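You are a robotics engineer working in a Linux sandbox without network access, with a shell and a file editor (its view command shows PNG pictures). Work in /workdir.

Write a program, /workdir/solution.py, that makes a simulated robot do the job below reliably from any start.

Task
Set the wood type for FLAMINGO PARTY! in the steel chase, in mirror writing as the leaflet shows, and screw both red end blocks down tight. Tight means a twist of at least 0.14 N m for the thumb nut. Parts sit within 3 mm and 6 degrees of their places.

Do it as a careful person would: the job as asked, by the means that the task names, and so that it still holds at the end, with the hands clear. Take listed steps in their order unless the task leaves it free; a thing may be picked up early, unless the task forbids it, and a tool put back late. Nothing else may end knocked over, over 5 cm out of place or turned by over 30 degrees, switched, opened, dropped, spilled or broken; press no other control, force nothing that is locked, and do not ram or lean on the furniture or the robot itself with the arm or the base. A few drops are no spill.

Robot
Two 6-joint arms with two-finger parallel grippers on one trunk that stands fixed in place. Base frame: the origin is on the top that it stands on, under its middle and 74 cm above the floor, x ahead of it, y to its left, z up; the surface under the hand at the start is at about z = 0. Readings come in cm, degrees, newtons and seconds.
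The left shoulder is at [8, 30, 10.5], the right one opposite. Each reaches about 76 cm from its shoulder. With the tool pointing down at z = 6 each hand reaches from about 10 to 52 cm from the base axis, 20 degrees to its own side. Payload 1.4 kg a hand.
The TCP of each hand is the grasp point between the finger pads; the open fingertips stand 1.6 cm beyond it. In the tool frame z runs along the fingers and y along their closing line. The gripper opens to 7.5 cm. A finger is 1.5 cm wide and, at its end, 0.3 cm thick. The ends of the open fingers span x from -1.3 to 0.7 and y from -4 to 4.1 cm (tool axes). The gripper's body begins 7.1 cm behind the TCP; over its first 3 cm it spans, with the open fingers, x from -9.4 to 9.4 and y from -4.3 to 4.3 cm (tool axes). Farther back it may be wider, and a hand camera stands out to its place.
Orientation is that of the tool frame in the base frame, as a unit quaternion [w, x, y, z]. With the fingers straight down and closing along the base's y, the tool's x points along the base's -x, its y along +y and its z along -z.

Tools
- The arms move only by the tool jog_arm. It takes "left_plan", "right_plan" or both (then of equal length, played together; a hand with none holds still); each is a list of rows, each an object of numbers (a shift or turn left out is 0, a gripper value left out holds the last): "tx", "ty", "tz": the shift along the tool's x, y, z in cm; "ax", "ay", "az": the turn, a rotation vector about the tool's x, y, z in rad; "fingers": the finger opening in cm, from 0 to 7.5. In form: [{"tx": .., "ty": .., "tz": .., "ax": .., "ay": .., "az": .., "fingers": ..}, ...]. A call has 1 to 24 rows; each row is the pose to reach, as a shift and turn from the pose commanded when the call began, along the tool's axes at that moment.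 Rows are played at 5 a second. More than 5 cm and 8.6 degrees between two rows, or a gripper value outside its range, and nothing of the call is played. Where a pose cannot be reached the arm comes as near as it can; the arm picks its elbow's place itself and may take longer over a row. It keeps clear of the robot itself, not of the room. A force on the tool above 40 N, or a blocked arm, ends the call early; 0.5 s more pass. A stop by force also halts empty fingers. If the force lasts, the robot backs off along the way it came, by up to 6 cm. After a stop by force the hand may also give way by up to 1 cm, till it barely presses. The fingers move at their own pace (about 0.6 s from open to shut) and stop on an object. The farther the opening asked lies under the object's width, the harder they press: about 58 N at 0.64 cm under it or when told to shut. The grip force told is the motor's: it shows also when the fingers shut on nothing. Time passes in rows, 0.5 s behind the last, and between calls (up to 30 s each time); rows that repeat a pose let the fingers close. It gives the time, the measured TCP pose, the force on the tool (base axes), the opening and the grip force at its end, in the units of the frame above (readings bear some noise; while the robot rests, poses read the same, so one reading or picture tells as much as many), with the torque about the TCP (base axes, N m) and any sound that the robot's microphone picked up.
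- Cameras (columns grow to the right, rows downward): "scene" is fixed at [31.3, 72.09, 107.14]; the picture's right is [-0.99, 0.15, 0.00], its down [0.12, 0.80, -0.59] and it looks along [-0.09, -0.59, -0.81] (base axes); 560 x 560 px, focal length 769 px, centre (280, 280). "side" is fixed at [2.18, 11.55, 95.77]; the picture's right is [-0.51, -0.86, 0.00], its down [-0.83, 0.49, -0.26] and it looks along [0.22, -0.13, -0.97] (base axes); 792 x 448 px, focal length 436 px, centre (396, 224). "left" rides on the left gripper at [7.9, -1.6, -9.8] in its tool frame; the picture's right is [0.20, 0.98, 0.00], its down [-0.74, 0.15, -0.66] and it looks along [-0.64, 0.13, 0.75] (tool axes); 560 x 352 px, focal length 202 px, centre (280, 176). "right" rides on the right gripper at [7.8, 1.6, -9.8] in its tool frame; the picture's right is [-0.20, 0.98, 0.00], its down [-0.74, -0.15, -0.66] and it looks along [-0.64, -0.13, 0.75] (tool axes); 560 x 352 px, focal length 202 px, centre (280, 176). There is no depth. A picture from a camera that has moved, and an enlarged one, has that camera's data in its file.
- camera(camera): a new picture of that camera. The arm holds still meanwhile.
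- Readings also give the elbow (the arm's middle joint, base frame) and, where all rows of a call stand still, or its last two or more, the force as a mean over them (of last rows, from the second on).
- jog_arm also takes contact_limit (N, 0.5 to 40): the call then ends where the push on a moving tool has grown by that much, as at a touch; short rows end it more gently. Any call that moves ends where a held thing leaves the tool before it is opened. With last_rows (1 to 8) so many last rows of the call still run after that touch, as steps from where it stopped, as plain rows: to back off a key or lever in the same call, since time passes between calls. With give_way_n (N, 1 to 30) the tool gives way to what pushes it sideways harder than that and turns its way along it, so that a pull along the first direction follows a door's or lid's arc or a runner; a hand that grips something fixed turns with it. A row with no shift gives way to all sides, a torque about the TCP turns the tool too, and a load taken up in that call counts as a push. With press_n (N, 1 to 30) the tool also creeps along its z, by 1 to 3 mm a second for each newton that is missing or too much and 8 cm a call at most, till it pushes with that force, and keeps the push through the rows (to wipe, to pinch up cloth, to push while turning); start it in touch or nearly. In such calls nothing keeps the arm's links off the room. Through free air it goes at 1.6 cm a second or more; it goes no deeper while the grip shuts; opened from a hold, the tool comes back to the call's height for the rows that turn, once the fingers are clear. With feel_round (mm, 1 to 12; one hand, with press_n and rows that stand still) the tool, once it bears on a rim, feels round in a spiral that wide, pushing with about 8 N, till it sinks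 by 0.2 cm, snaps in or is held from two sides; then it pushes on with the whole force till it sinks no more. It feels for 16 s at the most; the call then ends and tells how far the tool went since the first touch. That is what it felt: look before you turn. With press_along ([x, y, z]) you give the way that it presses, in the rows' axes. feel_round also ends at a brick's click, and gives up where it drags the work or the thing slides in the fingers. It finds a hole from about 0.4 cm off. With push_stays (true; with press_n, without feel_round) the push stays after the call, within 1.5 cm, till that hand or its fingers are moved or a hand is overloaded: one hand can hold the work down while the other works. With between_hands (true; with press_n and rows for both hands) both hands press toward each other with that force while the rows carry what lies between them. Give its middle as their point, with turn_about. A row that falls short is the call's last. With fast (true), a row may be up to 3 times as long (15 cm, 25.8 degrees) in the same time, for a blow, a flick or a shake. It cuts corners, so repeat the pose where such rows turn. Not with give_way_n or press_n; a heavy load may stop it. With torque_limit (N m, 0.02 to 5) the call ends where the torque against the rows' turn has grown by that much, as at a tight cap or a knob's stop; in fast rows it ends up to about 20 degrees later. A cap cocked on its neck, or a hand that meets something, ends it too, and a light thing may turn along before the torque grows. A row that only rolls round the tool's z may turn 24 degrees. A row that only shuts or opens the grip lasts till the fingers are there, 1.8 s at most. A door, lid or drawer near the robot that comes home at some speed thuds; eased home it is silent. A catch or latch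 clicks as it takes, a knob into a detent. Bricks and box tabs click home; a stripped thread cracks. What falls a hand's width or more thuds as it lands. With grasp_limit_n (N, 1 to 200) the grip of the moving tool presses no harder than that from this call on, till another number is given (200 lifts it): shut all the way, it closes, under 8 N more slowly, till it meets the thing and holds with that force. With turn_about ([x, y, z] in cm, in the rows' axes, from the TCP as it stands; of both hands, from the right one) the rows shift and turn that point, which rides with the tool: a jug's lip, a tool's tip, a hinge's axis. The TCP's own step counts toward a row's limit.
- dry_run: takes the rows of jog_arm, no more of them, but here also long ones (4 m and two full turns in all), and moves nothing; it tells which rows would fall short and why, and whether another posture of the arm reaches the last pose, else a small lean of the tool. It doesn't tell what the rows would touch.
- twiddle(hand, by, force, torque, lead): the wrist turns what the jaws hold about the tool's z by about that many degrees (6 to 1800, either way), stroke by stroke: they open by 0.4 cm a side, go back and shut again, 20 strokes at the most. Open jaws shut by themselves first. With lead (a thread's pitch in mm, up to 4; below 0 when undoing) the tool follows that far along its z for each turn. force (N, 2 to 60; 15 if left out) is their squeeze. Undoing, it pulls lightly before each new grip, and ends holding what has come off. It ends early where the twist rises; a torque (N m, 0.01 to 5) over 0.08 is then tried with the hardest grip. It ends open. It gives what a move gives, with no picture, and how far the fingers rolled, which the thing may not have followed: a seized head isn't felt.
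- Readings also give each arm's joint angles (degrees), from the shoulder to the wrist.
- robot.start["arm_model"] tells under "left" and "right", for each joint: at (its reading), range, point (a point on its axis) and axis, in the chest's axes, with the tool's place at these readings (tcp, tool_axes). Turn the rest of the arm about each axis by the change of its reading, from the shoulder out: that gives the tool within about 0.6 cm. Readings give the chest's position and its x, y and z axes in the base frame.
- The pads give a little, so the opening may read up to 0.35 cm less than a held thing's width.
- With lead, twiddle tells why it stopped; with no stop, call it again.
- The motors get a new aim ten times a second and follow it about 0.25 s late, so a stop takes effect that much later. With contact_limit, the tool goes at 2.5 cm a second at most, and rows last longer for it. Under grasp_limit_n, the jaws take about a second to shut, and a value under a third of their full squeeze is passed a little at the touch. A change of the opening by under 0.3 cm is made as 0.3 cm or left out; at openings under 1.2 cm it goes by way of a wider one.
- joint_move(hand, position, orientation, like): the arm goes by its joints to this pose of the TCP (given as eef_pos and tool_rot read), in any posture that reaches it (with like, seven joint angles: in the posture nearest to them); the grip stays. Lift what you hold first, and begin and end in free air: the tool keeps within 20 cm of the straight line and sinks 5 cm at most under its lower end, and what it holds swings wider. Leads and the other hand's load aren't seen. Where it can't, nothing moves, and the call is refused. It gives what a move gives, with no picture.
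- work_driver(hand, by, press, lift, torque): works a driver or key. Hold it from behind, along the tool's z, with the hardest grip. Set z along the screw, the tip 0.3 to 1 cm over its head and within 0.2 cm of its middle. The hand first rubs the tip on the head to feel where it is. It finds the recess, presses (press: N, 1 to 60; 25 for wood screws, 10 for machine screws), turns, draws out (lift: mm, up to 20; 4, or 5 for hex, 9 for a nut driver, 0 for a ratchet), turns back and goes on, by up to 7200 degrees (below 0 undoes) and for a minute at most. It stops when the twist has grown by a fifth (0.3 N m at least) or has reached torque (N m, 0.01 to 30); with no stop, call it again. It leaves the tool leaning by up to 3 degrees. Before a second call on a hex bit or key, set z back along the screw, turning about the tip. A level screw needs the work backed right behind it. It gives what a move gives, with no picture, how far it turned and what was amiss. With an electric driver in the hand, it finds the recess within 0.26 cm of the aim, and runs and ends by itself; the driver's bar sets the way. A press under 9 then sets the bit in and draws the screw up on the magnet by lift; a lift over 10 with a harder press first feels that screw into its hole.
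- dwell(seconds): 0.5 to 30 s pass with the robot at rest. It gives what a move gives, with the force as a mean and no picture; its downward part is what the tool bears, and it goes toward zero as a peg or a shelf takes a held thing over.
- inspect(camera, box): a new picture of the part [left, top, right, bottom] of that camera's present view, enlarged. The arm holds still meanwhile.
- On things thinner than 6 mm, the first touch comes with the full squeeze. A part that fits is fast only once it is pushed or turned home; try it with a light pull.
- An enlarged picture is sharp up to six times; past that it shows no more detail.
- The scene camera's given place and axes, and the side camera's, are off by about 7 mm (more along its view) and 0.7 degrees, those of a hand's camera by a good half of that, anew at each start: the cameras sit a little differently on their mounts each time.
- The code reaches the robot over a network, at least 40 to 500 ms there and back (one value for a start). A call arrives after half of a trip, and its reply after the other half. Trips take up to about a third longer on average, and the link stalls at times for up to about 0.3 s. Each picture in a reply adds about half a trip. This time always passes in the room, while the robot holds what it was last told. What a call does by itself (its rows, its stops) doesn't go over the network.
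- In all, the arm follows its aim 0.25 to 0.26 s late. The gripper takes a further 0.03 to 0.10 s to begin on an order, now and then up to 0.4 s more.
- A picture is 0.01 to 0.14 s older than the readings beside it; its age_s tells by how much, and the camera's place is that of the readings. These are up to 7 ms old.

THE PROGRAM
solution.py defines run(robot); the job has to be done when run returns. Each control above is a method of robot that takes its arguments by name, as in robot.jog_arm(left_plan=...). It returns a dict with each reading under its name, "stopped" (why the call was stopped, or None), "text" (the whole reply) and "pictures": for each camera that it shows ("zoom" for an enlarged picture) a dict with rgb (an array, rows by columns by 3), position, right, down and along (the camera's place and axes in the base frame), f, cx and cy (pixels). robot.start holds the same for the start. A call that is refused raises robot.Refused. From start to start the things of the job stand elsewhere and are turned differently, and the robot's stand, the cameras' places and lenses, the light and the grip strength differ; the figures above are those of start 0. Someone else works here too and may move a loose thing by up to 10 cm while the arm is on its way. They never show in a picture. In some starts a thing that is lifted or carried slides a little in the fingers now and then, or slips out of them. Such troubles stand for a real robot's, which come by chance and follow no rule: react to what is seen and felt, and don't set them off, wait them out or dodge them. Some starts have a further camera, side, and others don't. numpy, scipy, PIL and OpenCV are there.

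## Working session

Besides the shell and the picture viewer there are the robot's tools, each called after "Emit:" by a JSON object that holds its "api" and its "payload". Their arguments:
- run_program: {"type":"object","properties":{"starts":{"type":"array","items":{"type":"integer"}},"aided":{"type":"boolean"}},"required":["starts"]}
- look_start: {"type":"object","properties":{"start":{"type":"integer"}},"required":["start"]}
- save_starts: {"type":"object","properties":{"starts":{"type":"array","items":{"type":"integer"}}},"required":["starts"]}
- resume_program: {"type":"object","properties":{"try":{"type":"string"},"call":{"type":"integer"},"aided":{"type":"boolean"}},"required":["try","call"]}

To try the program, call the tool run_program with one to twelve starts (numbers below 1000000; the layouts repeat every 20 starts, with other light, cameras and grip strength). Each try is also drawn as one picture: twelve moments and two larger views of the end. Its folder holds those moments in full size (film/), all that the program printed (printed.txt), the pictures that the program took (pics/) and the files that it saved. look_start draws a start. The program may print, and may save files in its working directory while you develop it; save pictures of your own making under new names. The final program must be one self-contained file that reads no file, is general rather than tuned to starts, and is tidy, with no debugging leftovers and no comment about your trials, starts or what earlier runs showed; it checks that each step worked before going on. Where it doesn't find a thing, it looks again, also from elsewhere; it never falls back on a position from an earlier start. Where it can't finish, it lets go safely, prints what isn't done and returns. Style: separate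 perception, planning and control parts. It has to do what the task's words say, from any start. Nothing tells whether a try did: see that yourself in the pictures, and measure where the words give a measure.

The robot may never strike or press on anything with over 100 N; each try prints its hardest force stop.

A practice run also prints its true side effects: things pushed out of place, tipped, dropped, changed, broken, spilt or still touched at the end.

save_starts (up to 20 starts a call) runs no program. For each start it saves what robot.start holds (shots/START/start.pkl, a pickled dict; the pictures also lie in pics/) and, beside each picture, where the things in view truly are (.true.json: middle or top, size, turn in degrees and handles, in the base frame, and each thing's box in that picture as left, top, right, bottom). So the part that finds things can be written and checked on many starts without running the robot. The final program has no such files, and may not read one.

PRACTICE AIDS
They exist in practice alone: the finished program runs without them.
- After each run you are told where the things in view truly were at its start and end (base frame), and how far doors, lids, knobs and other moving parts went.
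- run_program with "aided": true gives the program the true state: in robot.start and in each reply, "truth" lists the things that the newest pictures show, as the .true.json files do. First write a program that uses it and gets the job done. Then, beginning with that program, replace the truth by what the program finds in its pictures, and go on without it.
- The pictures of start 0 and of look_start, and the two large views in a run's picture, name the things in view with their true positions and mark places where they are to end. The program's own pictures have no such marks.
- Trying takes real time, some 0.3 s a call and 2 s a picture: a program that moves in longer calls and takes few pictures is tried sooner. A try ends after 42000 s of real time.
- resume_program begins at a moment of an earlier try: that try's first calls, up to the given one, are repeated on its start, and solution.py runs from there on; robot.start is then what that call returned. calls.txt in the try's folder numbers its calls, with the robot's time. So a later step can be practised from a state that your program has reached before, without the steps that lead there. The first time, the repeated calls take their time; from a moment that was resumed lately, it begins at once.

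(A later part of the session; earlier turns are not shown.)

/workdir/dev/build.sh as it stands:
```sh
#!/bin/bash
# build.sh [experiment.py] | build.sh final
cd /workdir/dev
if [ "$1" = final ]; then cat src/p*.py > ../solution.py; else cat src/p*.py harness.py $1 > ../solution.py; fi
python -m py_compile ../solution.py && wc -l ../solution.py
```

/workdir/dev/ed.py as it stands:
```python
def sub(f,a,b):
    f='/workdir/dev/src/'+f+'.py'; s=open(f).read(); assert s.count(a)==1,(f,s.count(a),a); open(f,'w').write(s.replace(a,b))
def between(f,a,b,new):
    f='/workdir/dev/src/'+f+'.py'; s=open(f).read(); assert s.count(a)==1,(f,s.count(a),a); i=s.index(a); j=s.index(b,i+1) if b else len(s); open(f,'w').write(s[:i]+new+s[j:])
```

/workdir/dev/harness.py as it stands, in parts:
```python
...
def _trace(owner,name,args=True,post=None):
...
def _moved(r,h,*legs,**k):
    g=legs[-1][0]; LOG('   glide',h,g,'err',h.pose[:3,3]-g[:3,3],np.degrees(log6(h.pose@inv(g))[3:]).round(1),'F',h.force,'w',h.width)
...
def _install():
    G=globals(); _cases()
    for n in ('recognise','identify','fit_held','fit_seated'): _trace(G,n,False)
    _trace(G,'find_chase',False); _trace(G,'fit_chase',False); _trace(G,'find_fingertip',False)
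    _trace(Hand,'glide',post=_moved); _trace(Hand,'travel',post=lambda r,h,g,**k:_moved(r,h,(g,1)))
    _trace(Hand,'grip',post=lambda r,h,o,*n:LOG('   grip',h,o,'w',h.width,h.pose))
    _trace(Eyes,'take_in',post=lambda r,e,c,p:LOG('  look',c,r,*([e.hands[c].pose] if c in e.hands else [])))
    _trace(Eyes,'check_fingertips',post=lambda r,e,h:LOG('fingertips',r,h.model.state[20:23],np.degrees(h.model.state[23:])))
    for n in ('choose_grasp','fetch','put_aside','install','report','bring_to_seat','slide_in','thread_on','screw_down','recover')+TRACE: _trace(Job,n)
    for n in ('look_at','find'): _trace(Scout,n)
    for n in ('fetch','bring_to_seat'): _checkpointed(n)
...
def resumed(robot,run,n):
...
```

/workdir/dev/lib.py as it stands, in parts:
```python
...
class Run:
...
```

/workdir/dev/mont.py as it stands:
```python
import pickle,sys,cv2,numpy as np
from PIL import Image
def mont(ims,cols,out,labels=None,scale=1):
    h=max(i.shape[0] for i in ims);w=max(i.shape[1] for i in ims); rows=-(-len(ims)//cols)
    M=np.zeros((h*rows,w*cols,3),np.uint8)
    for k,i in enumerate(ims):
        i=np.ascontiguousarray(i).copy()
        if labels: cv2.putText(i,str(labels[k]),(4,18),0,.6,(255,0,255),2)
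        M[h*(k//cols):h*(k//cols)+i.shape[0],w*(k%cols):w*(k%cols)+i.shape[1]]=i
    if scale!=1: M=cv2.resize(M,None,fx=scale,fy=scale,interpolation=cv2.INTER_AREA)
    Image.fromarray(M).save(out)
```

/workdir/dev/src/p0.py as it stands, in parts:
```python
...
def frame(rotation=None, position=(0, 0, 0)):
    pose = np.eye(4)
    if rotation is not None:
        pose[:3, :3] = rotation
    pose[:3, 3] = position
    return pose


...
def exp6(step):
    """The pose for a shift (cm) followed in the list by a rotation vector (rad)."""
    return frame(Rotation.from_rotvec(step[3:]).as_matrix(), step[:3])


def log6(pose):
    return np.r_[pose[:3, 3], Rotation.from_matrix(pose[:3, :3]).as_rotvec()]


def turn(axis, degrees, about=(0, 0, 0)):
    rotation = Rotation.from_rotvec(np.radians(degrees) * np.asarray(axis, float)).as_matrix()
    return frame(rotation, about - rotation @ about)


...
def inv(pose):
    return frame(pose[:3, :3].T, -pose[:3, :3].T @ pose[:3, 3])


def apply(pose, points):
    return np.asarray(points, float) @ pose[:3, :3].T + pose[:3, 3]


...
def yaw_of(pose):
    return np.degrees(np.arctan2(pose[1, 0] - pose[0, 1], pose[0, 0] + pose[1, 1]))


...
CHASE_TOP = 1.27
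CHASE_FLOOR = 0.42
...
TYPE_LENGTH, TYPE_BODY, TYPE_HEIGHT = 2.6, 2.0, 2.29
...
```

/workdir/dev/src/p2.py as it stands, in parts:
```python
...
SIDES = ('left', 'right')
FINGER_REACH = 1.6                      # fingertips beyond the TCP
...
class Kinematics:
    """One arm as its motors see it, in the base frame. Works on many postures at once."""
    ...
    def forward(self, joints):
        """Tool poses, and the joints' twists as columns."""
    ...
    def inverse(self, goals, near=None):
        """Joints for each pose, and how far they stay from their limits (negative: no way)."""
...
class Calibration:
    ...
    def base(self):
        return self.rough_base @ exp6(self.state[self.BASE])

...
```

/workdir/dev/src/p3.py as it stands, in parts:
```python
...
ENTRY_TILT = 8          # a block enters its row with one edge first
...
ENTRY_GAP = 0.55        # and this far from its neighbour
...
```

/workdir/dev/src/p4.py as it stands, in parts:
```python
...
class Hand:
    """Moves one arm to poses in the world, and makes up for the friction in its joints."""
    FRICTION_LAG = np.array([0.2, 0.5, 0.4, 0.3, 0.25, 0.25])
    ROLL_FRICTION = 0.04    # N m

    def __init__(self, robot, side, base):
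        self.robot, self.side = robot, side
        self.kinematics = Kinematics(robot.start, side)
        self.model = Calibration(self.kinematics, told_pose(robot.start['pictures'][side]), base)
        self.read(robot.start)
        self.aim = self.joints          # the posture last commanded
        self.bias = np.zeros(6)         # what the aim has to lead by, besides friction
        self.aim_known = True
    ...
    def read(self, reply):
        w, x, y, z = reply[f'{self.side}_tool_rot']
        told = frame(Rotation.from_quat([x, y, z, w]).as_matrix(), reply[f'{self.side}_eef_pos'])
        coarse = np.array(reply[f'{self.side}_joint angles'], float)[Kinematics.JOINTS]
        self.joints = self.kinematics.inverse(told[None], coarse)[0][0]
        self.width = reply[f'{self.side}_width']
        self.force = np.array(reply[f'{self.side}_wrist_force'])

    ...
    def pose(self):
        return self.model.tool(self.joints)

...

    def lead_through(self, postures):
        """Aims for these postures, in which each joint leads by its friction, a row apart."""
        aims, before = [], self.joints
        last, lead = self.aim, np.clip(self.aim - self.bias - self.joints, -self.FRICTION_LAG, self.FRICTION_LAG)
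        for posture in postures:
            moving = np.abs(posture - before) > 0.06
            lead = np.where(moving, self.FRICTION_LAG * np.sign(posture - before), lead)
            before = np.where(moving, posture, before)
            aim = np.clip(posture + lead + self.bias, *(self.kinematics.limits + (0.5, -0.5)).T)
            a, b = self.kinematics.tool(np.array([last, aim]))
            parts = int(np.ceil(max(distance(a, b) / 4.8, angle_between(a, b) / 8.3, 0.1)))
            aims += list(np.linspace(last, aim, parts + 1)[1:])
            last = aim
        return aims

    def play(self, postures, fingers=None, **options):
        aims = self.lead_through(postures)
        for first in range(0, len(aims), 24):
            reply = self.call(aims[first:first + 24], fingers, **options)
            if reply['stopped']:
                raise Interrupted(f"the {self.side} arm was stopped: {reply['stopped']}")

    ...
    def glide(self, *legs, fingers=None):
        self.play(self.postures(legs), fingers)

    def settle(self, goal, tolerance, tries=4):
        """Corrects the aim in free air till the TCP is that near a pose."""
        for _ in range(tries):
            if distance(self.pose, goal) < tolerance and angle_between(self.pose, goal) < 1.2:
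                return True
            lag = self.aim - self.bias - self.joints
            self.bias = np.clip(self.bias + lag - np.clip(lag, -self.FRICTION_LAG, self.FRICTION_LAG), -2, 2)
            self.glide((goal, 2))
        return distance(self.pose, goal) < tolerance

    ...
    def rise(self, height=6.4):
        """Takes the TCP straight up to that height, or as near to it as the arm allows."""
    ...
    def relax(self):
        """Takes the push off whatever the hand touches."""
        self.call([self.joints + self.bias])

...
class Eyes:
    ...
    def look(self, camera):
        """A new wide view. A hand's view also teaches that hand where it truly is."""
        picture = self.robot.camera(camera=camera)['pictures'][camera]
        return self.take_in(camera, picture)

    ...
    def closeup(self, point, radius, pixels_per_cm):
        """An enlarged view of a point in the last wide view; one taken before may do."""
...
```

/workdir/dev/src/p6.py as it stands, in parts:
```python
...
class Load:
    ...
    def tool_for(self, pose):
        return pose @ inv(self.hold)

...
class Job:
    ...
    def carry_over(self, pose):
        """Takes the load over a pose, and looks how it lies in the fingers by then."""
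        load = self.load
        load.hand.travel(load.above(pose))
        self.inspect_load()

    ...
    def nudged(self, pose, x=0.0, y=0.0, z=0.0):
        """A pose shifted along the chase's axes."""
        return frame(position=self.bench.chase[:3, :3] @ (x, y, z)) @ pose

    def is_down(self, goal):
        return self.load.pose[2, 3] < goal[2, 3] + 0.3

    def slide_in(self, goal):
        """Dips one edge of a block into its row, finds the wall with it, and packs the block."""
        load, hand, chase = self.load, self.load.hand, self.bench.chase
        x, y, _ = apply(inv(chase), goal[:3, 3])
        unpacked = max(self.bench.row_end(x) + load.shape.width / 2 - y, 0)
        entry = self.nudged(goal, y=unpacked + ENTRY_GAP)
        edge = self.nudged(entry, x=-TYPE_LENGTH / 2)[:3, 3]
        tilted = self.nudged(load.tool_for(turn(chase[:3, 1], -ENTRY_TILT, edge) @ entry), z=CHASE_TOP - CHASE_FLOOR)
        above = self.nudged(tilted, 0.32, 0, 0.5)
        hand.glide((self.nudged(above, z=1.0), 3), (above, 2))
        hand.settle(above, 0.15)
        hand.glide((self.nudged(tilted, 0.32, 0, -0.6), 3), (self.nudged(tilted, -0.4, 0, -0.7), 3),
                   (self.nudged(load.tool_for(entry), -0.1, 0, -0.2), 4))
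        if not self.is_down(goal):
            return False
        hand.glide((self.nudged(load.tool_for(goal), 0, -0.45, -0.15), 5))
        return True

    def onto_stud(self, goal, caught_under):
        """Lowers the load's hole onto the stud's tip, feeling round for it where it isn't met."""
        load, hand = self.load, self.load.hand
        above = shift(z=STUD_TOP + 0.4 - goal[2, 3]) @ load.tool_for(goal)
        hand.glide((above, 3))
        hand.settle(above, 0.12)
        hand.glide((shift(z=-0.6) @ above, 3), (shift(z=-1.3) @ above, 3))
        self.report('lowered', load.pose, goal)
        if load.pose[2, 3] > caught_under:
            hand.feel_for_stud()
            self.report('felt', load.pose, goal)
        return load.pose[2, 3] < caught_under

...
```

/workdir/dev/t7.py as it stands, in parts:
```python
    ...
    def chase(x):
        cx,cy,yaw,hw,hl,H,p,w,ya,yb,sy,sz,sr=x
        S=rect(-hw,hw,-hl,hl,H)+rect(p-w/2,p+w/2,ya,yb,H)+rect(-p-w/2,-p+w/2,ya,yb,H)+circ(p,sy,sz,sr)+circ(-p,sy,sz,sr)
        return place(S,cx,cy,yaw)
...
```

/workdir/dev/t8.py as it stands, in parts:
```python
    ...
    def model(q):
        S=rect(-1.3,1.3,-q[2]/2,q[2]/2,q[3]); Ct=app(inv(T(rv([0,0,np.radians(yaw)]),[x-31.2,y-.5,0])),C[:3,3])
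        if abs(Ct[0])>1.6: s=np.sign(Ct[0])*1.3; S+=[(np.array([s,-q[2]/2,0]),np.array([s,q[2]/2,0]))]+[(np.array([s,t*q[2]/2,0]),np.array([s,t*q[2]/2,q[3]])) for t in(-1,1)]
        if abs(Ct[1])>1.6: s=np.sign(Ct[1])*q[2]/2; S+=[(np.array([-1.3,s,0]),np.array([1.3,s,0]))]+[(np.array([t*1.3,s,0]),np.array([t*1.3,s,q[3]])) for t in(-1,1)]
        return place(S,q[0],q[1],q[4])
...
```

```bash
cd /workdir/dev; cat > slides.py <<'E'
import sys,re,glob
for pat in sys.argv[1:]:
  for d in sorted(glob.glob(f'/workdir/runs/{pat}*')):
    L=open(d+'/trace.txt').read().split('\n'); print(d)
    for i,l in enumerate(L):
        if ' slide_in ' in l and '->' in l:
            ok='True' in l; g=L[i-2 if ok else i-1]; g0=L[i-3 if ok else i-2]
            h=next(x for x in L[i::-1] if 'fit_held' in x)
            f=lambda g:re.sub(r'\s+',' ',g.split('err')[1])
            print(l.split()[0],'OK  ' if ok else 'FAIL',h.split('<')[1].split()[0][:2],g.split()[3][0],g.split()[4],'t'+g.split(']')[0].split('t')[-1],f(g0)[:21],'|',f(g)[:-7])
E
python slides.py 013_start7 013_start3 | cut -c1-150
```

```text
/workdir/runs/013_start7
#56 FAIL F r [-2.36 t1.3  [-0.05 -0.01 -0.09]  |  [0.24 0.02 1.02] [ 0.3 -1. 0.2] F [-2.4 -2. 6.7]
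#87 FAIL F r [-2.37 t0.7  [-0.05 -0.04 -0.12]  |  [ 0.2 -0.04 1.01] [ 0.2 -1.5 -0.2] F [-1.5 -1.6 6.8]
#94 FAIL F r [-2.35 t1.5  [-0.03 0.02 -0.02] [ |  [ 0.32 -0.04 1.1 ] [ 0.3 -1.2 0. ] F [-1.7 -2.3 7.8]
#101 FAIL F r [-2.25 t2.1  [-0.04 0.03 0.05] [- |  [ 0.23 -0.04 1.13] [ 0.3 -1.4 -0. ] F [-1.6 -2. 6.1]
#134 FAIL F r [-2.36 t0.7  [ 0.02 -0.06 -0.05]  |  [ 0.29 -0.08 0.93] [ 0.6 -1.4 0. ] F [-2.2 -1.7 7.9]
#143 FAIL F r [-2.33 t1.4  [-0.01 -0.06 0.09] [ |  [0.33 0.02 1. ] [ 0.3 -1.5 -0.2] F [-1.3 -1.8 6.1]
#174 FAIL F r [-2.34 t2.2  [ 0.01 -0.05 0.09] [ |  [ 0.2 -0.03 0.88] [ 0.2 -1.4 -0.3] F [-1.8 -1.6 6.5]
#181 FAIL F r [-2.33 t3.3  [0.02 0.03 0.07] [-0 |  [0.11 0. 0.85] [ 0.2 -1.1 0.1] F [-2.4 -2.6 4.9]
#188 FAIL F r [-2.20 t3.5  [-0.01 0.04 0.01] [  |  [0.17 0.02 0.85] [ 0.7 -1.2 0. ] F [-1.5 -1.4 5.3]
#196 OK   F r [-2.45 t3.2  [-0.08 -0.03 -0.02]  |  [0.08 0. 0.07] [-0.2 -0.3 -0.1] F [-2. -1.7 -0.2]
#222 FAIL L r [-2.34 t0.9  [0.08 0.03 0.07] [-0 |  [ 0.25 -0.04 0.98] [ 0.3 -1. 0.2] F [-0.8 -1.1 4.8]
#229 FAIL L r [-2.31 t1.4  [ 0.11 -0.03 0.05] [ |  [ 0.3 -0.08 0.99] [ 0.3 -1. -0.1] F [-1. -1.9 5.8]
#237 FAIL L r [-2.21 t1.5  [ 0.01 0.02 -0.12] [ |  [ 0.24 -0.05 1.01] [ 0. -1.2 0.2] F [-2.1 -2.2 5.8]
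#245 OK   L r [-2.44 t1.5  [-0.11 -0.03 -0.06]  |  [ 0.17 -0.01 0.21] [-0.2 -0.3 -0.2] F [-0.7 -1.3 1.4]
#311 OK   A r [-2.44 t12.6  [-0.1 -0.06 0.06] [- |  [ 0.12 -0.04 0.17] [-0. -0.4 -0.1] F [-1.4 0.4 0.2]
#330 FAIL M r [-2.42 t0.1  [-0.08 -0.02 -0.03]  |  [ 0.25 -0.06 0.99] [-0.3 -1.6 -0.1] F [-0.1 0.1 4.6]
#337 FAIL M r [-2.40 t0.3  [-0.07 -0.09 0.03] [ |  [ 0.16 -0.15 0.98] [-0.2 -0.9 0.2] F [-2. -0.8 4.1]
#344 FAIL M r [-2.29 t0.3  [-0.05 -0.1 -0.09] [ |  [ 0.29 -0.07 0.97] [ 0. -1.2 -0.1] F [-0.8 -0.4 3.5]
#352 OK   M r [-2.53 t0.3  [-0.01 -0.04 -0.01]  |  [ 0.12 -0.03 0.21] [-0.2 -0.3 0.1] F [-0.8 -0.7 -0.2]
#409 FAIL I r [-2.42 t19.7  [ 0.03 0.03 -0.06] [ |  [0.26 0.07 0.97] [ 0.5 -1.3 -0.1] F [-2.1 -1.2 4.6]
#419 FAIL I r [-2.41 t19.6  [ 0.09 -0.01 -0.06]  |  [0.29 0.06 1.04] [ 0.4 -1.3 -0.1] F [-0.4 -0.6 6. ]
#426 FAIL I r [-2.30 t19.8  [0.06 0.01 0.01] [-0 |  [ 0.38 -0.04 0.99] [ 0.3 -1.5 -0.3] F [-1.6 -1.6 6.4]
#433 FAIL I r [-2.54 t19.6  [-0. 0.04 -0.02] [-0 |  [0.25 0.01 0.99] [ 0.3 -1.6 0.1] F [-1.8 -0.7 5.4]
#441 FAIL I r [-2.40 t19.7  [-0.08 -0.08 -0.06]  |  [ 0.29 -0.06 1.04] [ 0.2 -1.3 -0.3] F [-2.8 -1. 6.1]
/workdir/runs/013_start3
#59 OK   F r [-2.49 t1.5  [-0.01 0.01 0.08] [  |  [0.16 0.06 0.08] [-0. -0.8 0. ] F [-1. -1.5 -0.4]
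#81 OK   L r [-2.46 t10.2  [-0.09 -0.1 -0. ] [- |  [0.15 0.03 0.11] [-0. -0.8 -0.2] F [-0.5 -0.1 0.5]
#106 OK   A l [-2.44 t19.8  [ 0.02 -0.1 -0.05] [ |  [ 0.19 -0.2 0.21] [-0.4 -0.7 0. ] F [-1.5 1.1 0. ]
#132 OK   M r [-2.45 t0.5  [ 0.1 -0.03 -0.04] [ |  [0.16 0.05 0.21] [ 0.2 -0.9 0.3] F [-0.8 -1.6 0.5]
#191 OK   I l [-2.42 t12.2  [-0.02 -0.06 -0.01]  |  [0.14 0.09 0.26] [-0.3 -0.7 0.1] F [-0.8 0.9 -0.3]
#215 OK   N r [-2.46 t10.1  [ 0.01 -0.14 0.02] [ |  [0.17 0.07 0.21] [ 0.3 -0.6 -0.3] F [ 0.1 0. -0.9]
#243 OK   G r [-2.45 t0.4  [-0.03 0.11 0.09] [  |  [0.15 0.02 0.26] [ 0.2 -0.6 0.2] F [-0.8 -1.5 0.1]
#268 OK   O l [-2.44 t20.1  [ 0.07 0.03 -0. ] [  |  [ 0.13 -0.07 0.24] [-0.2 -1.1 -0. ] F [-1.2 0.2 0.6]
#291 OK   fl l [-7.86 t20.9  [ 0.04 -0.02 -0.13]  |  [ 0.21 -0.1 0.2 ] [-0.6 -0.7 -0.1] F [-0.6 2.3 0.4]
#315 OK   P l [-7.86 t19.6  [ 0.03 -0.14 0.18] [ |  [ 0.23 -0.05 0.27] [-0.3 -0.8 -0. ] F [-0.6 1.4 -0.4]
#386 FAIL A r [-7.88 t0.9  [ 0.09 0.12 -0.03] [ |  [0.37 0.07 0.92] [ 0.3 -1.4 0.2] F [-1. -1.2 4.9]
#397 OK   A r [-7.87 t1.5  [ 0.08 -0.04 0.05] [ |  [-0.01 0.03 0.13] [ 0.2 -0.4 -0. ] F [-1.7 -1.5 0.6]
#421 FAIL R l [-7.87 t19.7  [-0.07 0.05 -0.04] [ |  [ 0.3 -0.03 0.99] [-0.3 -1.4 0.4] F [-1.2 2.3 4.5]
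#429 OK   R l [-7.86 t19.8  [-0.03 -0.02 0.05] [ |  [ 0.25 -0.15 0.23] [-0.3 -1. 0.3] F [-1.2 0.6 0.6]
#453 OK   T r [-7.87 t9.7  [ 0.06 0.05 -0.01] [ |  [0.21 0.14 0.2 ] [ 0.6 -0.4 0.2] F [-0.8 0. 0.9]
#481 OK   Y l [-7.88 t19.9  [-0.02 -0.01 0.01] [ |  [ 0.18 -0.06 0.21] [-0.5 -0.5 -0.2] F [-1.6 0.4 -0.1]
#506 OK   ! r [-7.89 t10.1  [ 0.01 -0.08 -0.11]  |  [0.17 0.03 0.07] [ 0.4 -0.8 0.2] F [-0.7 -1.3 1.4]
#536 FAIL ba l [-7.82 t20.9  [-0.03 0.12 0.04] [- |  [0.35 0.18 1.07] [-0.7 -1.5 0.6] F [-2.2 1.6 6. ]
#544 OK   ba l [-7.83 t19.9  [-0.06 0.12 0.03] [- |  [0.26 0.01 0.25] [-0.1 -0.5 -0.2] F [-2. 0.9 1.3]
```

```bash
cd /workdir/dev; cat > t22.py <<'E'
from lib import *
for rn in sys.argv[1:]:
  R=Run(rn)
  for side in SIDES:
    K=Kinematics(R.start,side)
    def meas(r):
        w,x,y,z=r[f'{side}_tool_rot']; told=frame(Rotation.from_quat([x,y,z,w]).as_matrix(),r[f'{side}_eef_pos'])
        return K.inverse(told[None],np.array(r[f'{side}_joint angles'],float)[K.JOINTS])[0][0]
    cmd=K.tool(meas(R.start)); D=[];T=[]
    for name,kw,r in R.calls[1:]:
        if name=='jog_arm' and f'{side}_plan' in kw:
            if r['stopped'] or 'press_n' in kw or any('of reach' in k for k in r): break
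            row=kw[f'{side}_plan'][-1]; cmd=cmd@exp6(np.array([row[k] for k in ('tx','ty','tz','ax','ay','az')]))
            q=meas(r); qa=K.inverse(cmd[None],q)[0][0]
            tool,tw=K.forward(q); F=np.array(r[f'{side}_wrist_force']); M=np.array(r[f'{side}_torque'])*100
            W=np.r_[F,M+np.cross(tool[:3,3],F)]
            D.append(q-qa); T.append(tw.T@W/100)
    D=np.array(D);T=np.array(T)
    out=[]
    for j in range(6):
        A=np.c_[D[:,j],np.ones(len(D))]; c=np.linalg.lstsq(A,T[:,j],rcond=None)[0]
        out.append('%.3f%+.2f(%.2f/%.2f)'%(c[0],c[1],(T[:,j]-A@c).std(),T[:,j].std()))
    print(rn,side,len(D),*out)
E
python t22.py 013_start7 013_start1 013_start18 013_start3
```

```text
013_start7 left 18 0.353+0.03(0.19/0.20) 0.077+0.05(0.28/0.28) 0.261+0.03(0.31/0.34) 0.011-0.01(0.25/0.25) 0.054-0.02(0.11/0.11) 0.059+0.00(0.04/0.04)
013_start7 right 245 0.147-0.00(0.19/0.19) 0.547-0.07(0.39/0.56) 0.498-0.09(0.38/0.44) -0.011+0.05(0.21/0.21) 0.048-0.01(0.09/0.09) 0.001-0.00(0.04/0.04)
013_start1 left 204 0.176-0.03(0.18/0.19) 0.372-0.04(0.38/0.45) 0.454-0.04(0.34/0.40) 0.016+0.06(0.24/0.24) 0.024+0.01(0.09/0.09) 0.010+0.01(0.04/0.04)
013_start1 right 189 0.162+0.01(0.20/0.20) 0.087-0.04(0.32/0.32) 0.224-0.01(0.36/0.38) -0.025-0.01(0.26/0.26) 0.047-0.00(0.09/0.09) 0.023+0.00(0.04/0.04)
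013_start18 left 152 0.200+0.02(0.23/0.23) -0.045+0.04(0.30/0.31) 0.504+0.00(0.35/0.45) -0.234+0.08(0.33/0.34) -0.011-0.01(0.09/0.09) 0.015+0.00(0.04/0.04)
013_start18 right 383 0.270+0.00(0.17/0.18) 0.487-0.21(0.39/0.52) 0.562-0.06(0.35/0.42) 0.113+0.02(0.21/0.21) 0.032-0.01(0.09/0.09) 0.053+0.00(0.04/0.04)
013_start3 left 175 0.232+0.02(0.21/0.21) 0.122-0.03(0.32/0.33) 0.370-0.06(0.31/0.37) -0.066+0.05(0.25/0.25) -0.014+0.00(0.10/0.10) 0.033+0.01(0.05/0.05)
013_start3 right 87 0.261-0.01(0.17/0.18) -0.018-0.04(0.26/0.26) 0.328-0.03(0.34/0.37) -0.017-0.02(0.25/0.25) 0.074+0.01(0.08/0.08) -0.011-0.00(0.03/0.03)
```

```bash
cd /workdir/dev; cat >> t22.py <<'E'
    big=np.abs(T[:,1])>1.0
    if big.sum()>3: print('   big',big.sum(),'D',D[big].mean(0),'T',T[big].mean(0),' rest D',D[~big].mean(0),D[~big].std(0),'T',T[~big].mean(0))
E
python t22.py 013_start7 013_start1 013_start18 | grep big; grep -n -A14 'CKPT bring_to_seat' /workdir/runs/013_start7/trace.txt | head -40 | cut -c1-170; python - <<'E'
import pickle
s=pickle.load(open('/workdir/runs/013_start7/calls.pkl','rb'))
print(s['arm_model']['right'])
E
```

```text
   big 27 D [ 0.09 -1.57 -0.36  0.6   0.49  0.18] T [-0.14 -1.6  -0.96  0.19  0.05  0.  ]  rest D [ 0.01 -0.02  0.07  0.05  0.1   0.05] [0.2  0.54 0.47 0.34 0.26 0.25] T [ 0.02  0.01  0.03  0.03 -0.01 -0.  ]
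   big 11 D [ 0.2  -1.57 -0.15  0.41  0.73  0.32] T [-0.04 -1.6  -0.7   0.27  0.07  0.04]  rest D [ 0.04 -0.    0.14  0.04  0.14  0.03] [0.18 0.57 0.46 0.38 0.23 0.26] T [-0.02  0.02  0.06  0.05  0.01  0.01]
   big 31 D [ 0.33 -1.38 -0.58  0.61  0.83  0.37] T [ 0.16 -1.7  -1.04  0.33  0.08  0.05]  rest D [ 0.09  0.2  -0.04 -0.01  0.05  0.09] [0.19 0.55 0.42 0.28 0.27 0.26] T [ 0.02 -0.03 -0.03 -0.   -0.01  0.  ]
78:#50 t54 CKPT bring_to_seat [2.70 -8.62 0.42 y0.0 t0.0]
79-#52 t59    glide right [-2.32 -7.79 6.29 y-90.0 t0.3] err [ 0.01 -0.05 -0.07] [-0.2  0.1  0.3] F [-1.1  0.3  0. ] w 2.48
80-#53 t59   look right V1 [-2.22 -8.00 6.26 y-90.3 t0.8]
81-#53 t59 fit_chase -> [-5.02 0.16 0.00 y-0.0 t0.0]
82-#54 t59 fit_held -> <F q0.77 [-2.23 -8.55 3.47 y0.2 t1.3]>
83-#55 t61    glide right [-2.34 -7.35 4.71 y-90.5 t7.1] err [-0.05 -0.01 -0.09] [-0.2 -0.2  0.1] F [-0.7  0.1 -0.2] w 2.48
84-#56 t64    glide right [-2.36 -7.35 3.00 y-90.5 t1.3] err [0.24 0.02 1.02] [ 0.3 -1.   0.2] F [-2.4 -2.   6.7] w 2.48
85-#56 t64 slide_in  [-2.33 -8.46 0.42 y-0.0 t0.0] -> False
86-#57 t65    glide right [-2.12 -7.33 6.52 y-90.3 t0.6] err [ 0.01 -0.05 -0.13] [ 0.1  0.1 -0.2] F [ 0.3 -0.1 -0.4] w 2.48
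87-#59 t66    glide right [-2.26 -7.90 6.28 y-90.5 t1.3] err [ 0.   -0.12  0.05] [-0.1 -0.1  0.2] F [-0.5 -0.8 -0.8] w 2.48
88-#60 t66   look right V1 [-2.27 -7.90 6.33 y-90.1 t1.3]
89-#60 t66 fit_chase -> [-5.02 0.14 0.00 y0.0 t0.0]
90-#61 t66 fit_held -> <F q0.75 [-2.30 -8.46 3.57 y0.6 t0.7]>
91-#61 t66 bring_to_seat  [2.70 -8.62 0.42 y0.0 t0.0] -> False
92-#63 t69    glide right [4.08 -11.46 6.26 y-90.7 t1.7] err [-0.2  -0.01 -0.09] [ 0.1 -0.2  0.1] F [-1.1  0.3 -0.9] w 2.48
--
116:#81 t84 CKPT bring_to_seat [2.70 -8.62 0.42 y0.0 t0.0]
117-#83 t85    glide right [-2.32 -7.66 6.23 y-90.0 t0.0] err [ 0.03 -0.   -0.03] [-0.3  0.3 -0.2] F [0.1 0.4 0. ] w 2.48
118-#84 t85   look right V1 [-2.26 -7.67 6.22 y-90.2 t0.4]
119-#84 t85 fit_chase -> [-5.02 0.16 0.00 y-0.1 t0.0]
120-#85 t85 fit_held -> <F q0.75 [-2.30 -8.52 3.55 y0.1 t0.7]>
121-#86 t87    glide right [-2.33 -7.09 4.61 y-90.4 t7.5] err [-0.05 -0.04 -0.12] [-0.2 -0.  -0.2] F [-0.1 -0.1  0. ] w 2.48
122-#87 t90    glide right [-2.37 -7.09 2.90 y-90.4 t0.7] err [ 0.2  -0.04  1.01] [ 0.2 -1.5 -0.2] F [-1.5 -1.6  6.8] w 2.48
123-#87 t90 slide_in  [-2.33 -8.46 0.42 y-0.1 t0.0] -> False
124-#88 t91    glide right [-2.16 -7.13 6.42 y-90.6 t1.1] err [-0.13 -0.14 -0.16] [-0.2  0.1 -0.1] F [-0.2  0.  -0.1] w 2.48
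125-#90 t93    glide right [-2.27 -7.64 6.18 y-90.4 t0.7] err [-0.06 -0.05 -0.13] [-0.1  0.4  0. ] F [-1.3  0.2 -0.4] w 2.48
126-#91 t93   look right V1 [-2.32 -7.59 6.10 y-90.1 t0.8]
127-#91 t93 fit_chase -> [-5.02 0.15 0.00 y0.0 t0.0]
128-#92 t93 fit_held -> <F q0.73 [-2.35 -8.40 3.46 y0.7 t0.8]>
129-#93 t95    glide right [-2.31 -7.02 4.58 y-90.8 t6.8] err [-0.03  0.02 -0.02] [-0.3 -0.   0.2] F [-0.2 -1.1  0.5] w 2.48
130-#94 t98    glide right [-2.35 -7.02 2.87 y-90.8 t1.5] err [ 0.32 -0.04  1.1 ] [ 0.3 -1.2  0. ] F [-1.7 -2.3  7.8] w 2.48
--
172:#128 t127 CKPT bring_to_seat [2.70 -8.62 0.42 y0.0 t0.0]
173-#130 t129    glide right [-2.32 -7.75 6.25 y-90.0 t0.0] err [ 0.01 -0.13 -0.15] [-0.2  0.2 -0.2] F [-0.1 -0.4  0.9] w 2.48
174-#131 t129   look right V1 [-2.29 -7.90 6.09 y-90.3 t0.3]
175-#131 t129 fit_chase -> [-5.01 0.17 -0.00 y-0.0 t0.0]
176-#132 t129 fit_held -> <F q0.76 [-2.33 -8.70 3.39 y-0.2 t0.5]>
177-#133 t131    glide right [-2.32 -7.10 4.63 y-90.1 t7.4] err [ 0.02 -0.06 -0.05] [0.2 0.1 0.1] F [-0.5  0.5  0.7] w 2.48
178-#134 t134    glide right [-2.36 -7.10 2.92 y-90.1 t0.7] err [ 0.29 -0.08  0.93] [ 0.6 -1.4  0. ] F [-2.2 -1.7  7.9] w 2.48
179-#134 t134 slide_in  [-2.32 -8.45 0.42 y-0.0 t0.0] -> False
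{'at': [0.49, 26.32, 0.0, 73.68, 81.61, 89.72, 0.39], 'range': [[-148.0, 173.0], [-88.0, 118.0], [0.0, 0.0], [2.0, 175.0], [-88.0, 88.0], [2.0, 178.0], [-118.0, 118.0]], 'point': [[6.0, -30.0, -4.09], [8.0, -29.98, 0.0], [8.0, -29.98, 0.0], [19.7, -29.88, 23.67], [44.87, -29.67, 25.32], [48.61, -29.64, 17.81], [44.57, -29.65, 14.39]], 'axis': [[0.0, 0.0, 1.0], [-0.0085, 1.0, 0.0], [0.0, 0.0, 0.0], [-0.0085, 1.0, 0.0], [-0.0085, 1.0, 0.0], [-0.9996, -0.0085, 0.0281], [-0.0281, 0.0047, -0.9996]], 'slides': [False, False, False, False, False, False, False], 'tcp': [39.8, -29.6, 1.42], 'tool_axes': [[-0.9996, -0.0016, 0.0281], [-0.0015, 1.0, 0.0047], [-0.0281, 0.0047, -0.9996]]}
```

```bash
cd /workdir/dev; cp -r src src_bak2; python - <<'E'
from ed import *
sub('p4',"""    ROLL_FRICTION = 0.04    # N m
""","""    STIFFNESS = np.array([1.3, 1.2, 1.4, 0.55, 0.13, 0.15])     # N m a degree
    ROLL_FRICTION = 0.04    # N m
""")
sub('p4','''    def lead_through(self, postures):
        """Aims for these postures, in which each joint leads by its friction, a row apart."""
''','''    def strain(self, posture, force):
        """How far the joints' aims must lie beyond a posture to push with that force there."""
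        tool, twists = self.kinematics.forward(posture)
        force = force @ self.model.base[:3, :3]
        wrench = np.r_[force, np.cross(apply(tool, Z * FINGER_REACH), force)]
        return wrench @ twists / 100 / self.STIFFNESS

    def lead_through(self, postures, strains=0.0):
        """Aims for these postures, in which each joint leads by its friction, a row apart."""
''')
sub('p4',"""        for posture in postures:
            moving""","""        for posture, strain in zip(postures, np.broadcast_to(strains, np.shape(postures))):
            moving""")
sub('p4',"np.clip(posture + lead + self.bias,","np.clip(posture + lead + strain + self.bias,")
sub('p4',"""    def play(self, postures, fingers=None, **options):
        aims = self.lead_through(postures)
""","""    def play(self, postures, fingers=None, strains=0.0, **options):
        aims = self.lead_through(postures, strains)
""")
sub('p4','''    def settle(self,''','''    def push(self, *legs):
        """Slides along what the hand touches. Each leg also names the force at its end."""
        postures = self.postures([(end, count) for end, count, _ in legs])
        forces = [np.zeros(3)]
        for _, count, force in legs:
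            forces += list(np.linspace(forces[-1], force, count + 1)[1:])
        self.play(postures, strains=[self.strain(*row) for row in zip(postures, forces[1:])])

    def settle(self,''')
between('p6',"        hand.glide((self.nudged(tilted, 0.32, 0, -0.6), 3)","    def onto_stud",'''        across, along, up = chase[:3, :3].T
        hand.push((self.nudged(tilted, 0.32, 0, -0.35), 3, -up),
                  (self.nudged(tilted, 0, 0, -0.4), 4, -up - 2.5 * across),
                  (load.tool_for(entry), 5, -2 * up - 2.5 * across),
                  (load.tool_for(entry), 2, -2.5 * up))
        if not self.is_down(goal):
            return False
        hand.push((load.tool_for(entry), 1, -up), (load.tool_for(goal), 3, -up - along),
                  (load.tool_for(goal), 3, -up - 3 * along))
        return True

''')
s=open('harness.py').read()
s=s.replace("    _trace(Hand,'grip'","    _trace(Hand,'push',post=lambda r,h,*l:_moved(r,h,*l))\n    _trace(Hand,'grip'")
open('harness.py','w').write(s)
E
cat > e4.py <<'E'
def main(robot):
    j,seat=resumed(robot,'013_start7',50)
    load=j.load; hand=load.hand
    goal=j.planner.goal(hand.side,load.shape,load.hold,seat); place=inv(j.bench.chase)@goal
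    for dx,yaw in [(0,0),(0.2,0),(-0.2,0),(0.35,0),(0,3),(0.1,-3),(-0.3,0),(0,0)]:
        j.carry_over(j.bench.chase@place); goal=j.bench.chase@place
        ok=j.slide_in(j.nudged(goal,dx)@turn(Z,yaw))
        print(dx,yaw,ok,apply(inv(j.bench.chase@place),load.pose[:3,3]),round(yaw_of(load.pose),1),j.bench.chase[:2,3],hand.force)
        hand.relax(); hand.rise()
E
./build.sh e4.py
```

```text
2130 ../solution.py
```

Emit:
{"api": "resume_program", "payload": {"try": "013_start7", "call": 50}}

```text
start 7: the program ran to its end; ended at 138 s after 61 calls; force stops 0; side effects: ty is still touched; picture: runs/014_start7/film.png
truly, at the start (base frame, cm): type chase middle [31.9, -9.1, 1.7], turned -90.0 degrees; letter block middle [26.2, -30.0, 1.8], turned 20.0 degrees; letter block middle [34.3, -25.8, 1.8], turned -90.0 degrees; letter block middle [41.4, 12.8, 1.8], turned -90.0 degrees; letter block middle [34.3, -31.4, 1.8], turned -90.0 degrees; letter block middle [41.4, 7.2, 1.8], turned -90.0 degrees; letter block middle [34.3, -37.0, 1.8], turned -90.0 degrees; letter block middle [41.3, -31.4, 1.8], turned -90.0 degrees; letter block middle [34.4, 12.8, 1.8], turned -90.0 degrees; flamingo block middle [34.4, 18.4, 1.8], turned -90.0 degrees; letter block middle [27.4, 7.3, 1.8], turned -90.0 degrees; letter block middle [18.1, -42.6, 1.2], turned 28.0 degrees; letter block middle [34.4, 7.2, 1.8], turned -90.0 degrees; letter block middle [27.3, -25.7, 1.8], turned -90.0 degrees; letter block middle [27.4, 18.5, 1.8], turned -90.0 degrees; exclamation block middle [41.3, -25.8, 1.8], turned -90.0 degrees
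truly, at the end (base frame, cm): type chase middle [31.9, -9.0, 1.7], turned -90.0 degrees; letter block middle [34.6, -17.4, 4.8], turned -91.0 degrees; letter block middle [34.3, -25.7, 1.8], turned -90.0 degrees; letter block middle [41.4, 12.8, 1.8], turned -90.0 degrees; letter block middle [34.3, -31.3, 1.8], turned -90.0 degrees; letter block middle [41.4, 7.2, 1.8], turned -90.0 degrees; letter block middle [34.3, -36.9, 1.8], turned -90.0 degrees; letter block middle [41.3, -31.4, 1.8], turned -90.0 degrees; letter block middle [34.4, 12.9, 1.8], turned -90.0 degrees; flamingo block middle [34.4, 18.5, 1.8], turned -90.0 degrees; letter block middle [27.4, 7.3, 1.8], turned -90.0 degrees; letter block middle [18.1, -42.6, 1.2], turned 28.0 degrees; letter block middle [34.4, 7.3, 1.8], turned -90.0 degrees; letter block middle [27.3, -25.7, 1.8], turned -90.0 degrees; letter block middle [27.4, 18.5, 1.8], turned -90.0 degrees; exclamation block middle [41.3, -25.8, 1.8], turned -90.0 degrees
0 0 False [0.1  0.58 0.81] 0.2 [-5.02  0.16] [-0.9 -0.3  8.3]
0.2 0 False [0.3  0.55 0.76] 0.6 [-5.02  0.13] [-1.7 -0.3  7.8]
-0.2 0 True [-0.07 -0.13  0.02] 0.5 [-5.03  0.15] [0.5 3.7 1.8]
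0.35 0 False [0.57 0.46 0.89] 0.4 [-5.02  0.16] [-0.7 -1.5  8.3]
0 3 False [0.25 0.47 0.86] 3.5 [-5.03  0.17] [-1.6 -0.2 10.2]
0.1 -3 False [0.42 0.47 0.88] -2.5 [-5.03  0.17] [-1.1  0.1  7.9]
-0.3 0 False [-0.2   0.6   0.86] 0.4 [-5.02  0.17] [-0.3 -1.6  9.2]
0 0 False [0.14 0.52 0.93] 0.6 [-5.01  0.18] [-1.2 -1.5  9.1]
calls 61 t 138.1 cpu 3
```

```bash
cd /workdir/dev; cat > e4.py <<'E'
def main(robot):
    j,seat=resumed(robot,'013_start7',50)
    load=j.load; hand=load.hand
    goal=j.planner.goal(hand.side,load.shape,load.hold,seat); place=inv(j.bench.chase)@goal
    def P(s):
        L=inv(j.bench.chase@place)@load.pose
        print(s,'lead edge',apply(L,(-1.3,0,0))[::2]+(1.3,-0.85),'pitch %.1f'%np.degrees(log6(L)[4]),'F',hand.force,'lag',(hand.aim-hand.joints).round(1))
    for dx in [0,0.2]:
        j.carry_over(j.bench.chase@place); goal=j.nudged(j.bench.chase@place,dx); chase=j.bench.chase; self=j
        entry = self.nudged(goal, y=ENTRY_GAP)
        edge = self.nudged(entry, x=-TYPE_LENGTH / 2)[:3, 3]
        tilted = self.nudged(load.tool_for(turn(chase[:3, 1], -ENTRY_TILT, edge) @ entry), z=CHASE_TOP - CHASE_FLOOR)
        above = self.nudged(tilted, 0.32, 0, 0.5)
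        hand.glide((self.nudged(above, z=1.0), 3), (above, 2))
        hand.settle(above, 0.15); P('above')
        across, along, up = chase[:3, :3].T
        def go(pose,F,n=3):
            post=hand.postures([(pose,n)]); hand.play(post,strains=[hand.strain(q,F) for q in post])
        go(self.nudged(tilted, 0.32, 0, -0.35),-up); P('down')
        for f in (1,2.5,4,6):
            go(self.nudged(tilted, 0, 0, -0.4),-up-f*across); P(f'slide{f}')
        j.eyes.look(hand.side); j.eyes.closeup(apply(load.pose,load.shape.middle),2.5,80)
        go(load.tool_for(entry),-2*up-4*across,5); P('level')
        hand.relax(); hand.rise()
E
./build.sh e4.py
```

```text
2145 ../solution.py
```

Emit:
{"api": "resume_program", "payload": {"try": "013_start7", "call": 50}}

```text
start 7: the program ran to its end; ended at 87 s after 28 calls; force stops 0; side effects: ty is still touched; picture: runs/015_start7/film.png
truly, at the start (base frame, cm): type chase middle [31.9, -9.1, 1.7], turned -90.0 degrees; letter block middle [26.2, -30.0, 1.8], turned 20.0 degrees; letter block middle [34.3, -25.8, 1.8], turned -90.0 degrees; letter block middle [41.4, 12.8, 1.8], turned -90.0 degrees; letter block middle [34.3, -31.4, 1.8], turned -90.0 degrees; letter block middle [41.4, 7.2, 1.8], turned -90.0 degrees; letter block middle [34.3, -37.0, 1.8], turned -90.0 degrees; letter block middle [41.3, -31.4, 1.8], turned -90.0 degrees; letter block middle [34.4, 12.8, 1.8], turned -90.0 degrees; flamingo block middle [34.4, 18.4, 1.8], turned -90.0 degrees; letter block middle [27.4, 7.3, 1.8], turned -90.0 degrees; letter block middle [18.1, -42.6, 1.2], turned 28.0 degrees; letter block middle [34.4, 7.2, 1.8], turned -90.0 degrees; letter block middle [27.3, -25.7, 1.8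], turned -90.0 degrees; letter block middle [27.4, 18.5, 1.8], turned -90.0 degrees; exclamation block middle [41.3, -25.8, 1.8], turned -90.0 degrees
truly, at the end (base frame, cm): type chase middle [31.8, -9.0, 1.7], turned -90.0 degrees; letter block middle [34.4, -16.9, 5.1], turned -89.0 degrees; letter block middle [34.3, -25.8, 1.8], turned -90.0 degrees; letter block middle [41.4, 12.8, 1.8], turned -90.0 degrees; letter block middle [34.3, -31.4, 1.8], turned -90.0 degrees; letter block middle [41.4, 7.2, 1.8], turned -90.0 degrees; letter block middle [34.3, -37.0, 1.8], turned -90.0 degrees; letter block middle [41.3, -31.4, 1.8], turned -90.0 degrees; letter block middle [34.4, 12.8, 1.8], turned -90.0 degrees; flamingo block middle [34.4, 18.4, 1.8], turned -90.0 degrees; letter block middle [27.4, 7.3, 1.8], turned -90.0 degrees; letter block middle [18.1, -42.6, 1.2], turned 28.0 degrees; letter block middle [34.4, 7.2, 1.8], turned -90.0 degrees; letter block middle [27.3, -25.7, 1.8], turned -90.0 degrees; letter block middle [27.4, 18.5, 1.8], turned -90.0 degrees; exclamation block middle [41.3, -25.8, 1.8], turned -90.0 degrees
above lead edge [0.31 0.43] pitch -7.9 F [ 0.  -0.7  0.2] lag [ 0.2  0.4  0.4 -0.3  0.3  0.2]
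down lead edge [ 0.06 -0.64] pitch -7.4 F [-0.4 -0.2  0.6] lag [ 0.2  0.5  0.3 -0.3  0.4  0.1]
slide1 lead edge [ 0.04 -0.72] pitch -7.9 F [1.5 1.  0.3] lag [ 0.4 -0.6  0.4  0.9 -0.2  0. ]
slide2.5 lead edge [-0.05 -0.72] pitch -7.9 F [ 1.4 -1.4  0.1] lag [ 0.4 -0.4 -0.1  2.2 -1.5 -0.1]
slide4 lead edge [-0.15 -0.69] pitch -7.8 F [ 2.6 -0.3 -0.7] lag [ 0.5 -0.3  0.2  2.7 -2.  -0.5]
slide6 lead edge [-0.19 -0.7 ] pitch -7.8 F [ 3.1 -0.4 -0.4] lag [ 0.3 -0.1  0.6  3.7 -2.5 -0.7]
level lead edge [-0.09 -0.92] pitch -0.3 F [ 1.  -1.1  3.6] lag [ 0.   1.5  0.4  2.9 -1.4 -0.5]
above lead edge [0.47 0.44] pitch -7.8 F [0.  0.1 1.1] lag [ 0.2  0.4  0.4 -0.4  0.2  0.3]
down lead edge [ 0.2 -0.3] pitch -7.2 F [-0.4 -1.4  5.4] lag [ 0.1  0.7  0.9 -1.3  0.3  0.1]
slide1 lead edge [ 0.16 -0.28] pitch -8.1 F [-0.1  0.8  3.5] lag [ 0.4  0.1  0.8  0.1 -0.5 -0.1]
slide2.5 lead edge [ 0.04 -0.38] pitch -7.8 F [ 0.2 -0.6  5.1] lag [ 0.4  1.   1.   0.8 -0.7 -0.5]
slide4 lead edge [-0.12 -0.8 ] pitch -6.9 F [ 2.  -0.7 -0.5] lag [ 0.4  0.1  0.6  1.7 -0.9 -0.4]
slide6 lead edge [-0.22 -0.76] pitch -7.0 F [3.8 0.5 0. ] lag [ 0.1 -0.4  0.8  3.2 -2.  -1. ]
level lead edge [-0.1  -0.96] pitch 0.3 F [ 0.3 -0.9  4.7] lag [ 0.   1.3  0.4  2.4 -1.1 -0.5]
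calls 28 t 86.4 cpu 2
```

```bash
cd /workdir/dev; cat > t23.py <<'E'
from lib import *
R0=Run('013_start7'); side='right'; K=Kinematics(R0.start,side)
def meas(r):
    w,x,y,z=r[f'{side}_tool_rot']; told=frame(Rotation.from_quat([x,y,z,w]).as_matrix(),r[f'{side}_eef_pos'])
    return K.inverse(told[None],np.array(r[f'{side}_joint angles'],float)[K.JOINTS])[0][0]
cmd=K.tool(meas(R0.start))
for i,(name,kw,r) in enumerate(R0.calls[1:51]+Run('015_start7').calls[1:]):
    if name=='jog_arm' and f'{side}_plan' in kw:
        row=kw[f'{side}_plan'][-1]; cmd=cmd@exp6(np.array([row[k] for k in ('tx','ty','tz','ax','ay','az')]))
        q=meas(r); qa=K.inverse(cmd[None],q)[0][0]
        tool,tw=K.forward(q); F=np.array(r[f'{side}_wrist_force']); M=np.array(r[f'{side}_torque'])*100
        W=np.r_[F,M+np.cross(tool[:3,3],F)]
        if i>52: print(q-qa,tw.T@W/100,F,M/100)
E
python t23.py
```

```text
[-0.19 -0.35 -0.39  0.27 -0.3  -0.24] [-0.18 -0.02  0.05  0.08  0.11 -0.02] [ 0.  -0.7  0.2] [-0.02  0.02  0.02]
[-0.21 -0.5  -0.26  0.29 -0.35 -0.07] [ 0.01 -0.12 -0.01  0.1  -0.   -0.03] [-0.4 -0.2  0.6] [-0.02  0.02  0.01]
[-0.4   0.56 -0.45 -0.91  0.19 -0.  ] [ 0.14 -0.18 -0.65 -0.42 -0.07 -0.  ] [1.5 1.  0.3] [-0.01  0.01  0.07]
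[-0.42  0.38  0.11 -2.15  1.46  0.09] [-0.57 -0.1  -0.3  -0.21  0.34  0.04] [ 1.4 -1.4  0.1] [-0.02 -0.03  0.02]
[-0.48  0.28 -0.23 -2.73  2.01  0.49] [-0.41  0.   -0.6  -0.57  0.28  0.06] [ 2.6 -0.3 -0.7] [-0.02 -0.08  0.04]
[-0.3   0.1  -0.55 -3.71  2.45  0.74] [-0.55 -0.11 -0.82 -0.68  0.32  0.13] [ 3.1 -0.4 -0.4] [-0.01 -0.07  0.  ]
[-0.03 -1.52 -0.37 -2.86  1.4   0.5 ] [-0.49 -1.21 -1.24 -0.34  0.17  0.09] [ 1.  -1.1  3.6] [-0.02 -0.13 -0.04]
[ 0.02 -0.16  0.04 -0.37  0.27  0.22] [-0.02 -0.07 -0.14 -0.04  0.01 -0.01] [0.3 0.  0.3] [-0.02  0.03  0.02]
[-0.05  0.61  0.45 -0.21  0.24  0.17] [-0.01  0.08  0.   -0.08 -0.    0.05] [ 0.2  0.2 -0.4] [ 0.01 -0.03 -0.04]
[ 0.38  0.33  0.43 -0.08  0.02  0.16] [ 0.2   0.29  0.41  0.14 -0.06 -0.05] [-0.7  0.3 -1. ] [ 0.01 -0.02  0.02]
[-0.19 -0.41 -0.37  0.36 -0.22 -0.26] [ 0.01 -0.33 -0.34 -0.08 -0.03  0.03] [0.  0.1 1.1] [-0.01 -0.01 -0.02]
[-0.13 -0.65 -0.95  1.34 -0.29 -0.1 ] [-0.38 -1.58 -1.33 -0.11  0.1   0.06] [-0.4 -1.4  5.4] [-0.02 -0.05 -0.04]
[-0.36 -0.11 -0.78 -0.1   0.52  0.1 ] [ 0.24 -1.04 -1.1  -0.25 -0.22  0.03] [-0.1  0.8  3.5] [0. 0. 0.]
[-0.41 -1.04 -1.04 -0.79  0.66  0.54] [-0.22 -1.58 -1.57 -0.36  0.01  0.07] [ 0.2 -0.6  5.1] [ 0.   -0.09 -0.02]
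[-0.37 -0.11 -0.58 -1.69  0.94  0.4 ] [-0.45  0.05 -0.37 -0.35  0.26  0.05] [ 2.  -0.7 -0.5] [-0.01  0.    0.03]
[-0.11  0.45 -0.78 -3.16  2.01  1.05] [-0.34 -0.23 -1.21 -0.89  0.17  0.11] [3.8 0.5 0. ] [ 0.   -0.01  0.06]
[-0.05 -1.32 -0.45 -2.4   1.14  0.5 ] [-0.31 -1.48 -1.3  -0.19  0.02  0.03] [ 0.3 -0.9  4.7] [ 0.   -0.1  -0.01]
[-0.03  0.25 -0.57  0.23  0.21  0.11] [-0.09 -0.93 -1.05 -0.29 -0.01  0.03] [0.9 0.1 2.9] [-0.05 -0.03  0.01]
[-0.    0.76  0.23  0.01  0.15 -0.02] [-0.08  0.03  0.02 -0.03  0.06  0.01] [ 0.1 -0.2 -0.2] [ 0.   -0.03 -0.01]
```

```bash
cd /workdir/dev; python - <<'E'
from ed import *
sub('p4',"np.array([1.3, 1.2, 1.4, 0.55, 0.13, 0.15])","np.array([1.4, 1.4, 1.4, 0.175, 0.175, 0.175])")
between('p6',"        hand.push((self.nudged(tilted, 0.32, 0, -0.35), 3, -up),","        if not self.is_down(goal):\n            return False\n        hand.push",'''        hand.push((self.nudged(tilted, 0.32, 0, -0.35), 3, -0.3 * up),
                  (self.nudged(tilted, 0.1, 0, -0.4), 3, -0.5 * up - 3 * across),
                  (self.nudged(tilted, 0, 0, -0.45), 4, -0.5 * up - 3.5 * across),
                  (load.tool_for(entry), 5, -2 * up - 2.5 * across),
                  (load.tool_for(entry), 2, -2 * up))
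''')
E
cat > e4.py <<'E'
def main(robot):
    j,seat=resumed(robot,'013_start7',50)
    load=j.load; hand=load.hand
    goal=j.planner.goal(hand.side,load.shape,load.hold,seat); place=inv(j.bench.chase)@goal
    for dx,yaw,dz in [(0,0,0),(0.2,0,0),(-0.2,0,0),(0.35,0,0),(0,3,0),(0.1,-3,0),(-0.3,0,0),(0,0,0.2),(0.1,0,-0.2),(0,0,0)]:
        j.carry_over(j.bench.chase@place); goal=j.bench.chase@place
        ok=j.slide_in(j.nudged(goal,dx,0,dz)@turn(Z,yaw))
        print(dx,yaw,dz,ok,apply(inv(j.bench.chase@place),load.pose[:3,3]),round(yaw_of(load.pose),1),j.bench.chase[:2,3],hand.force)
        hand.relax(); hand.rise()
E
./build.sh e4.py
```

```text
2131 ../solution.py
```

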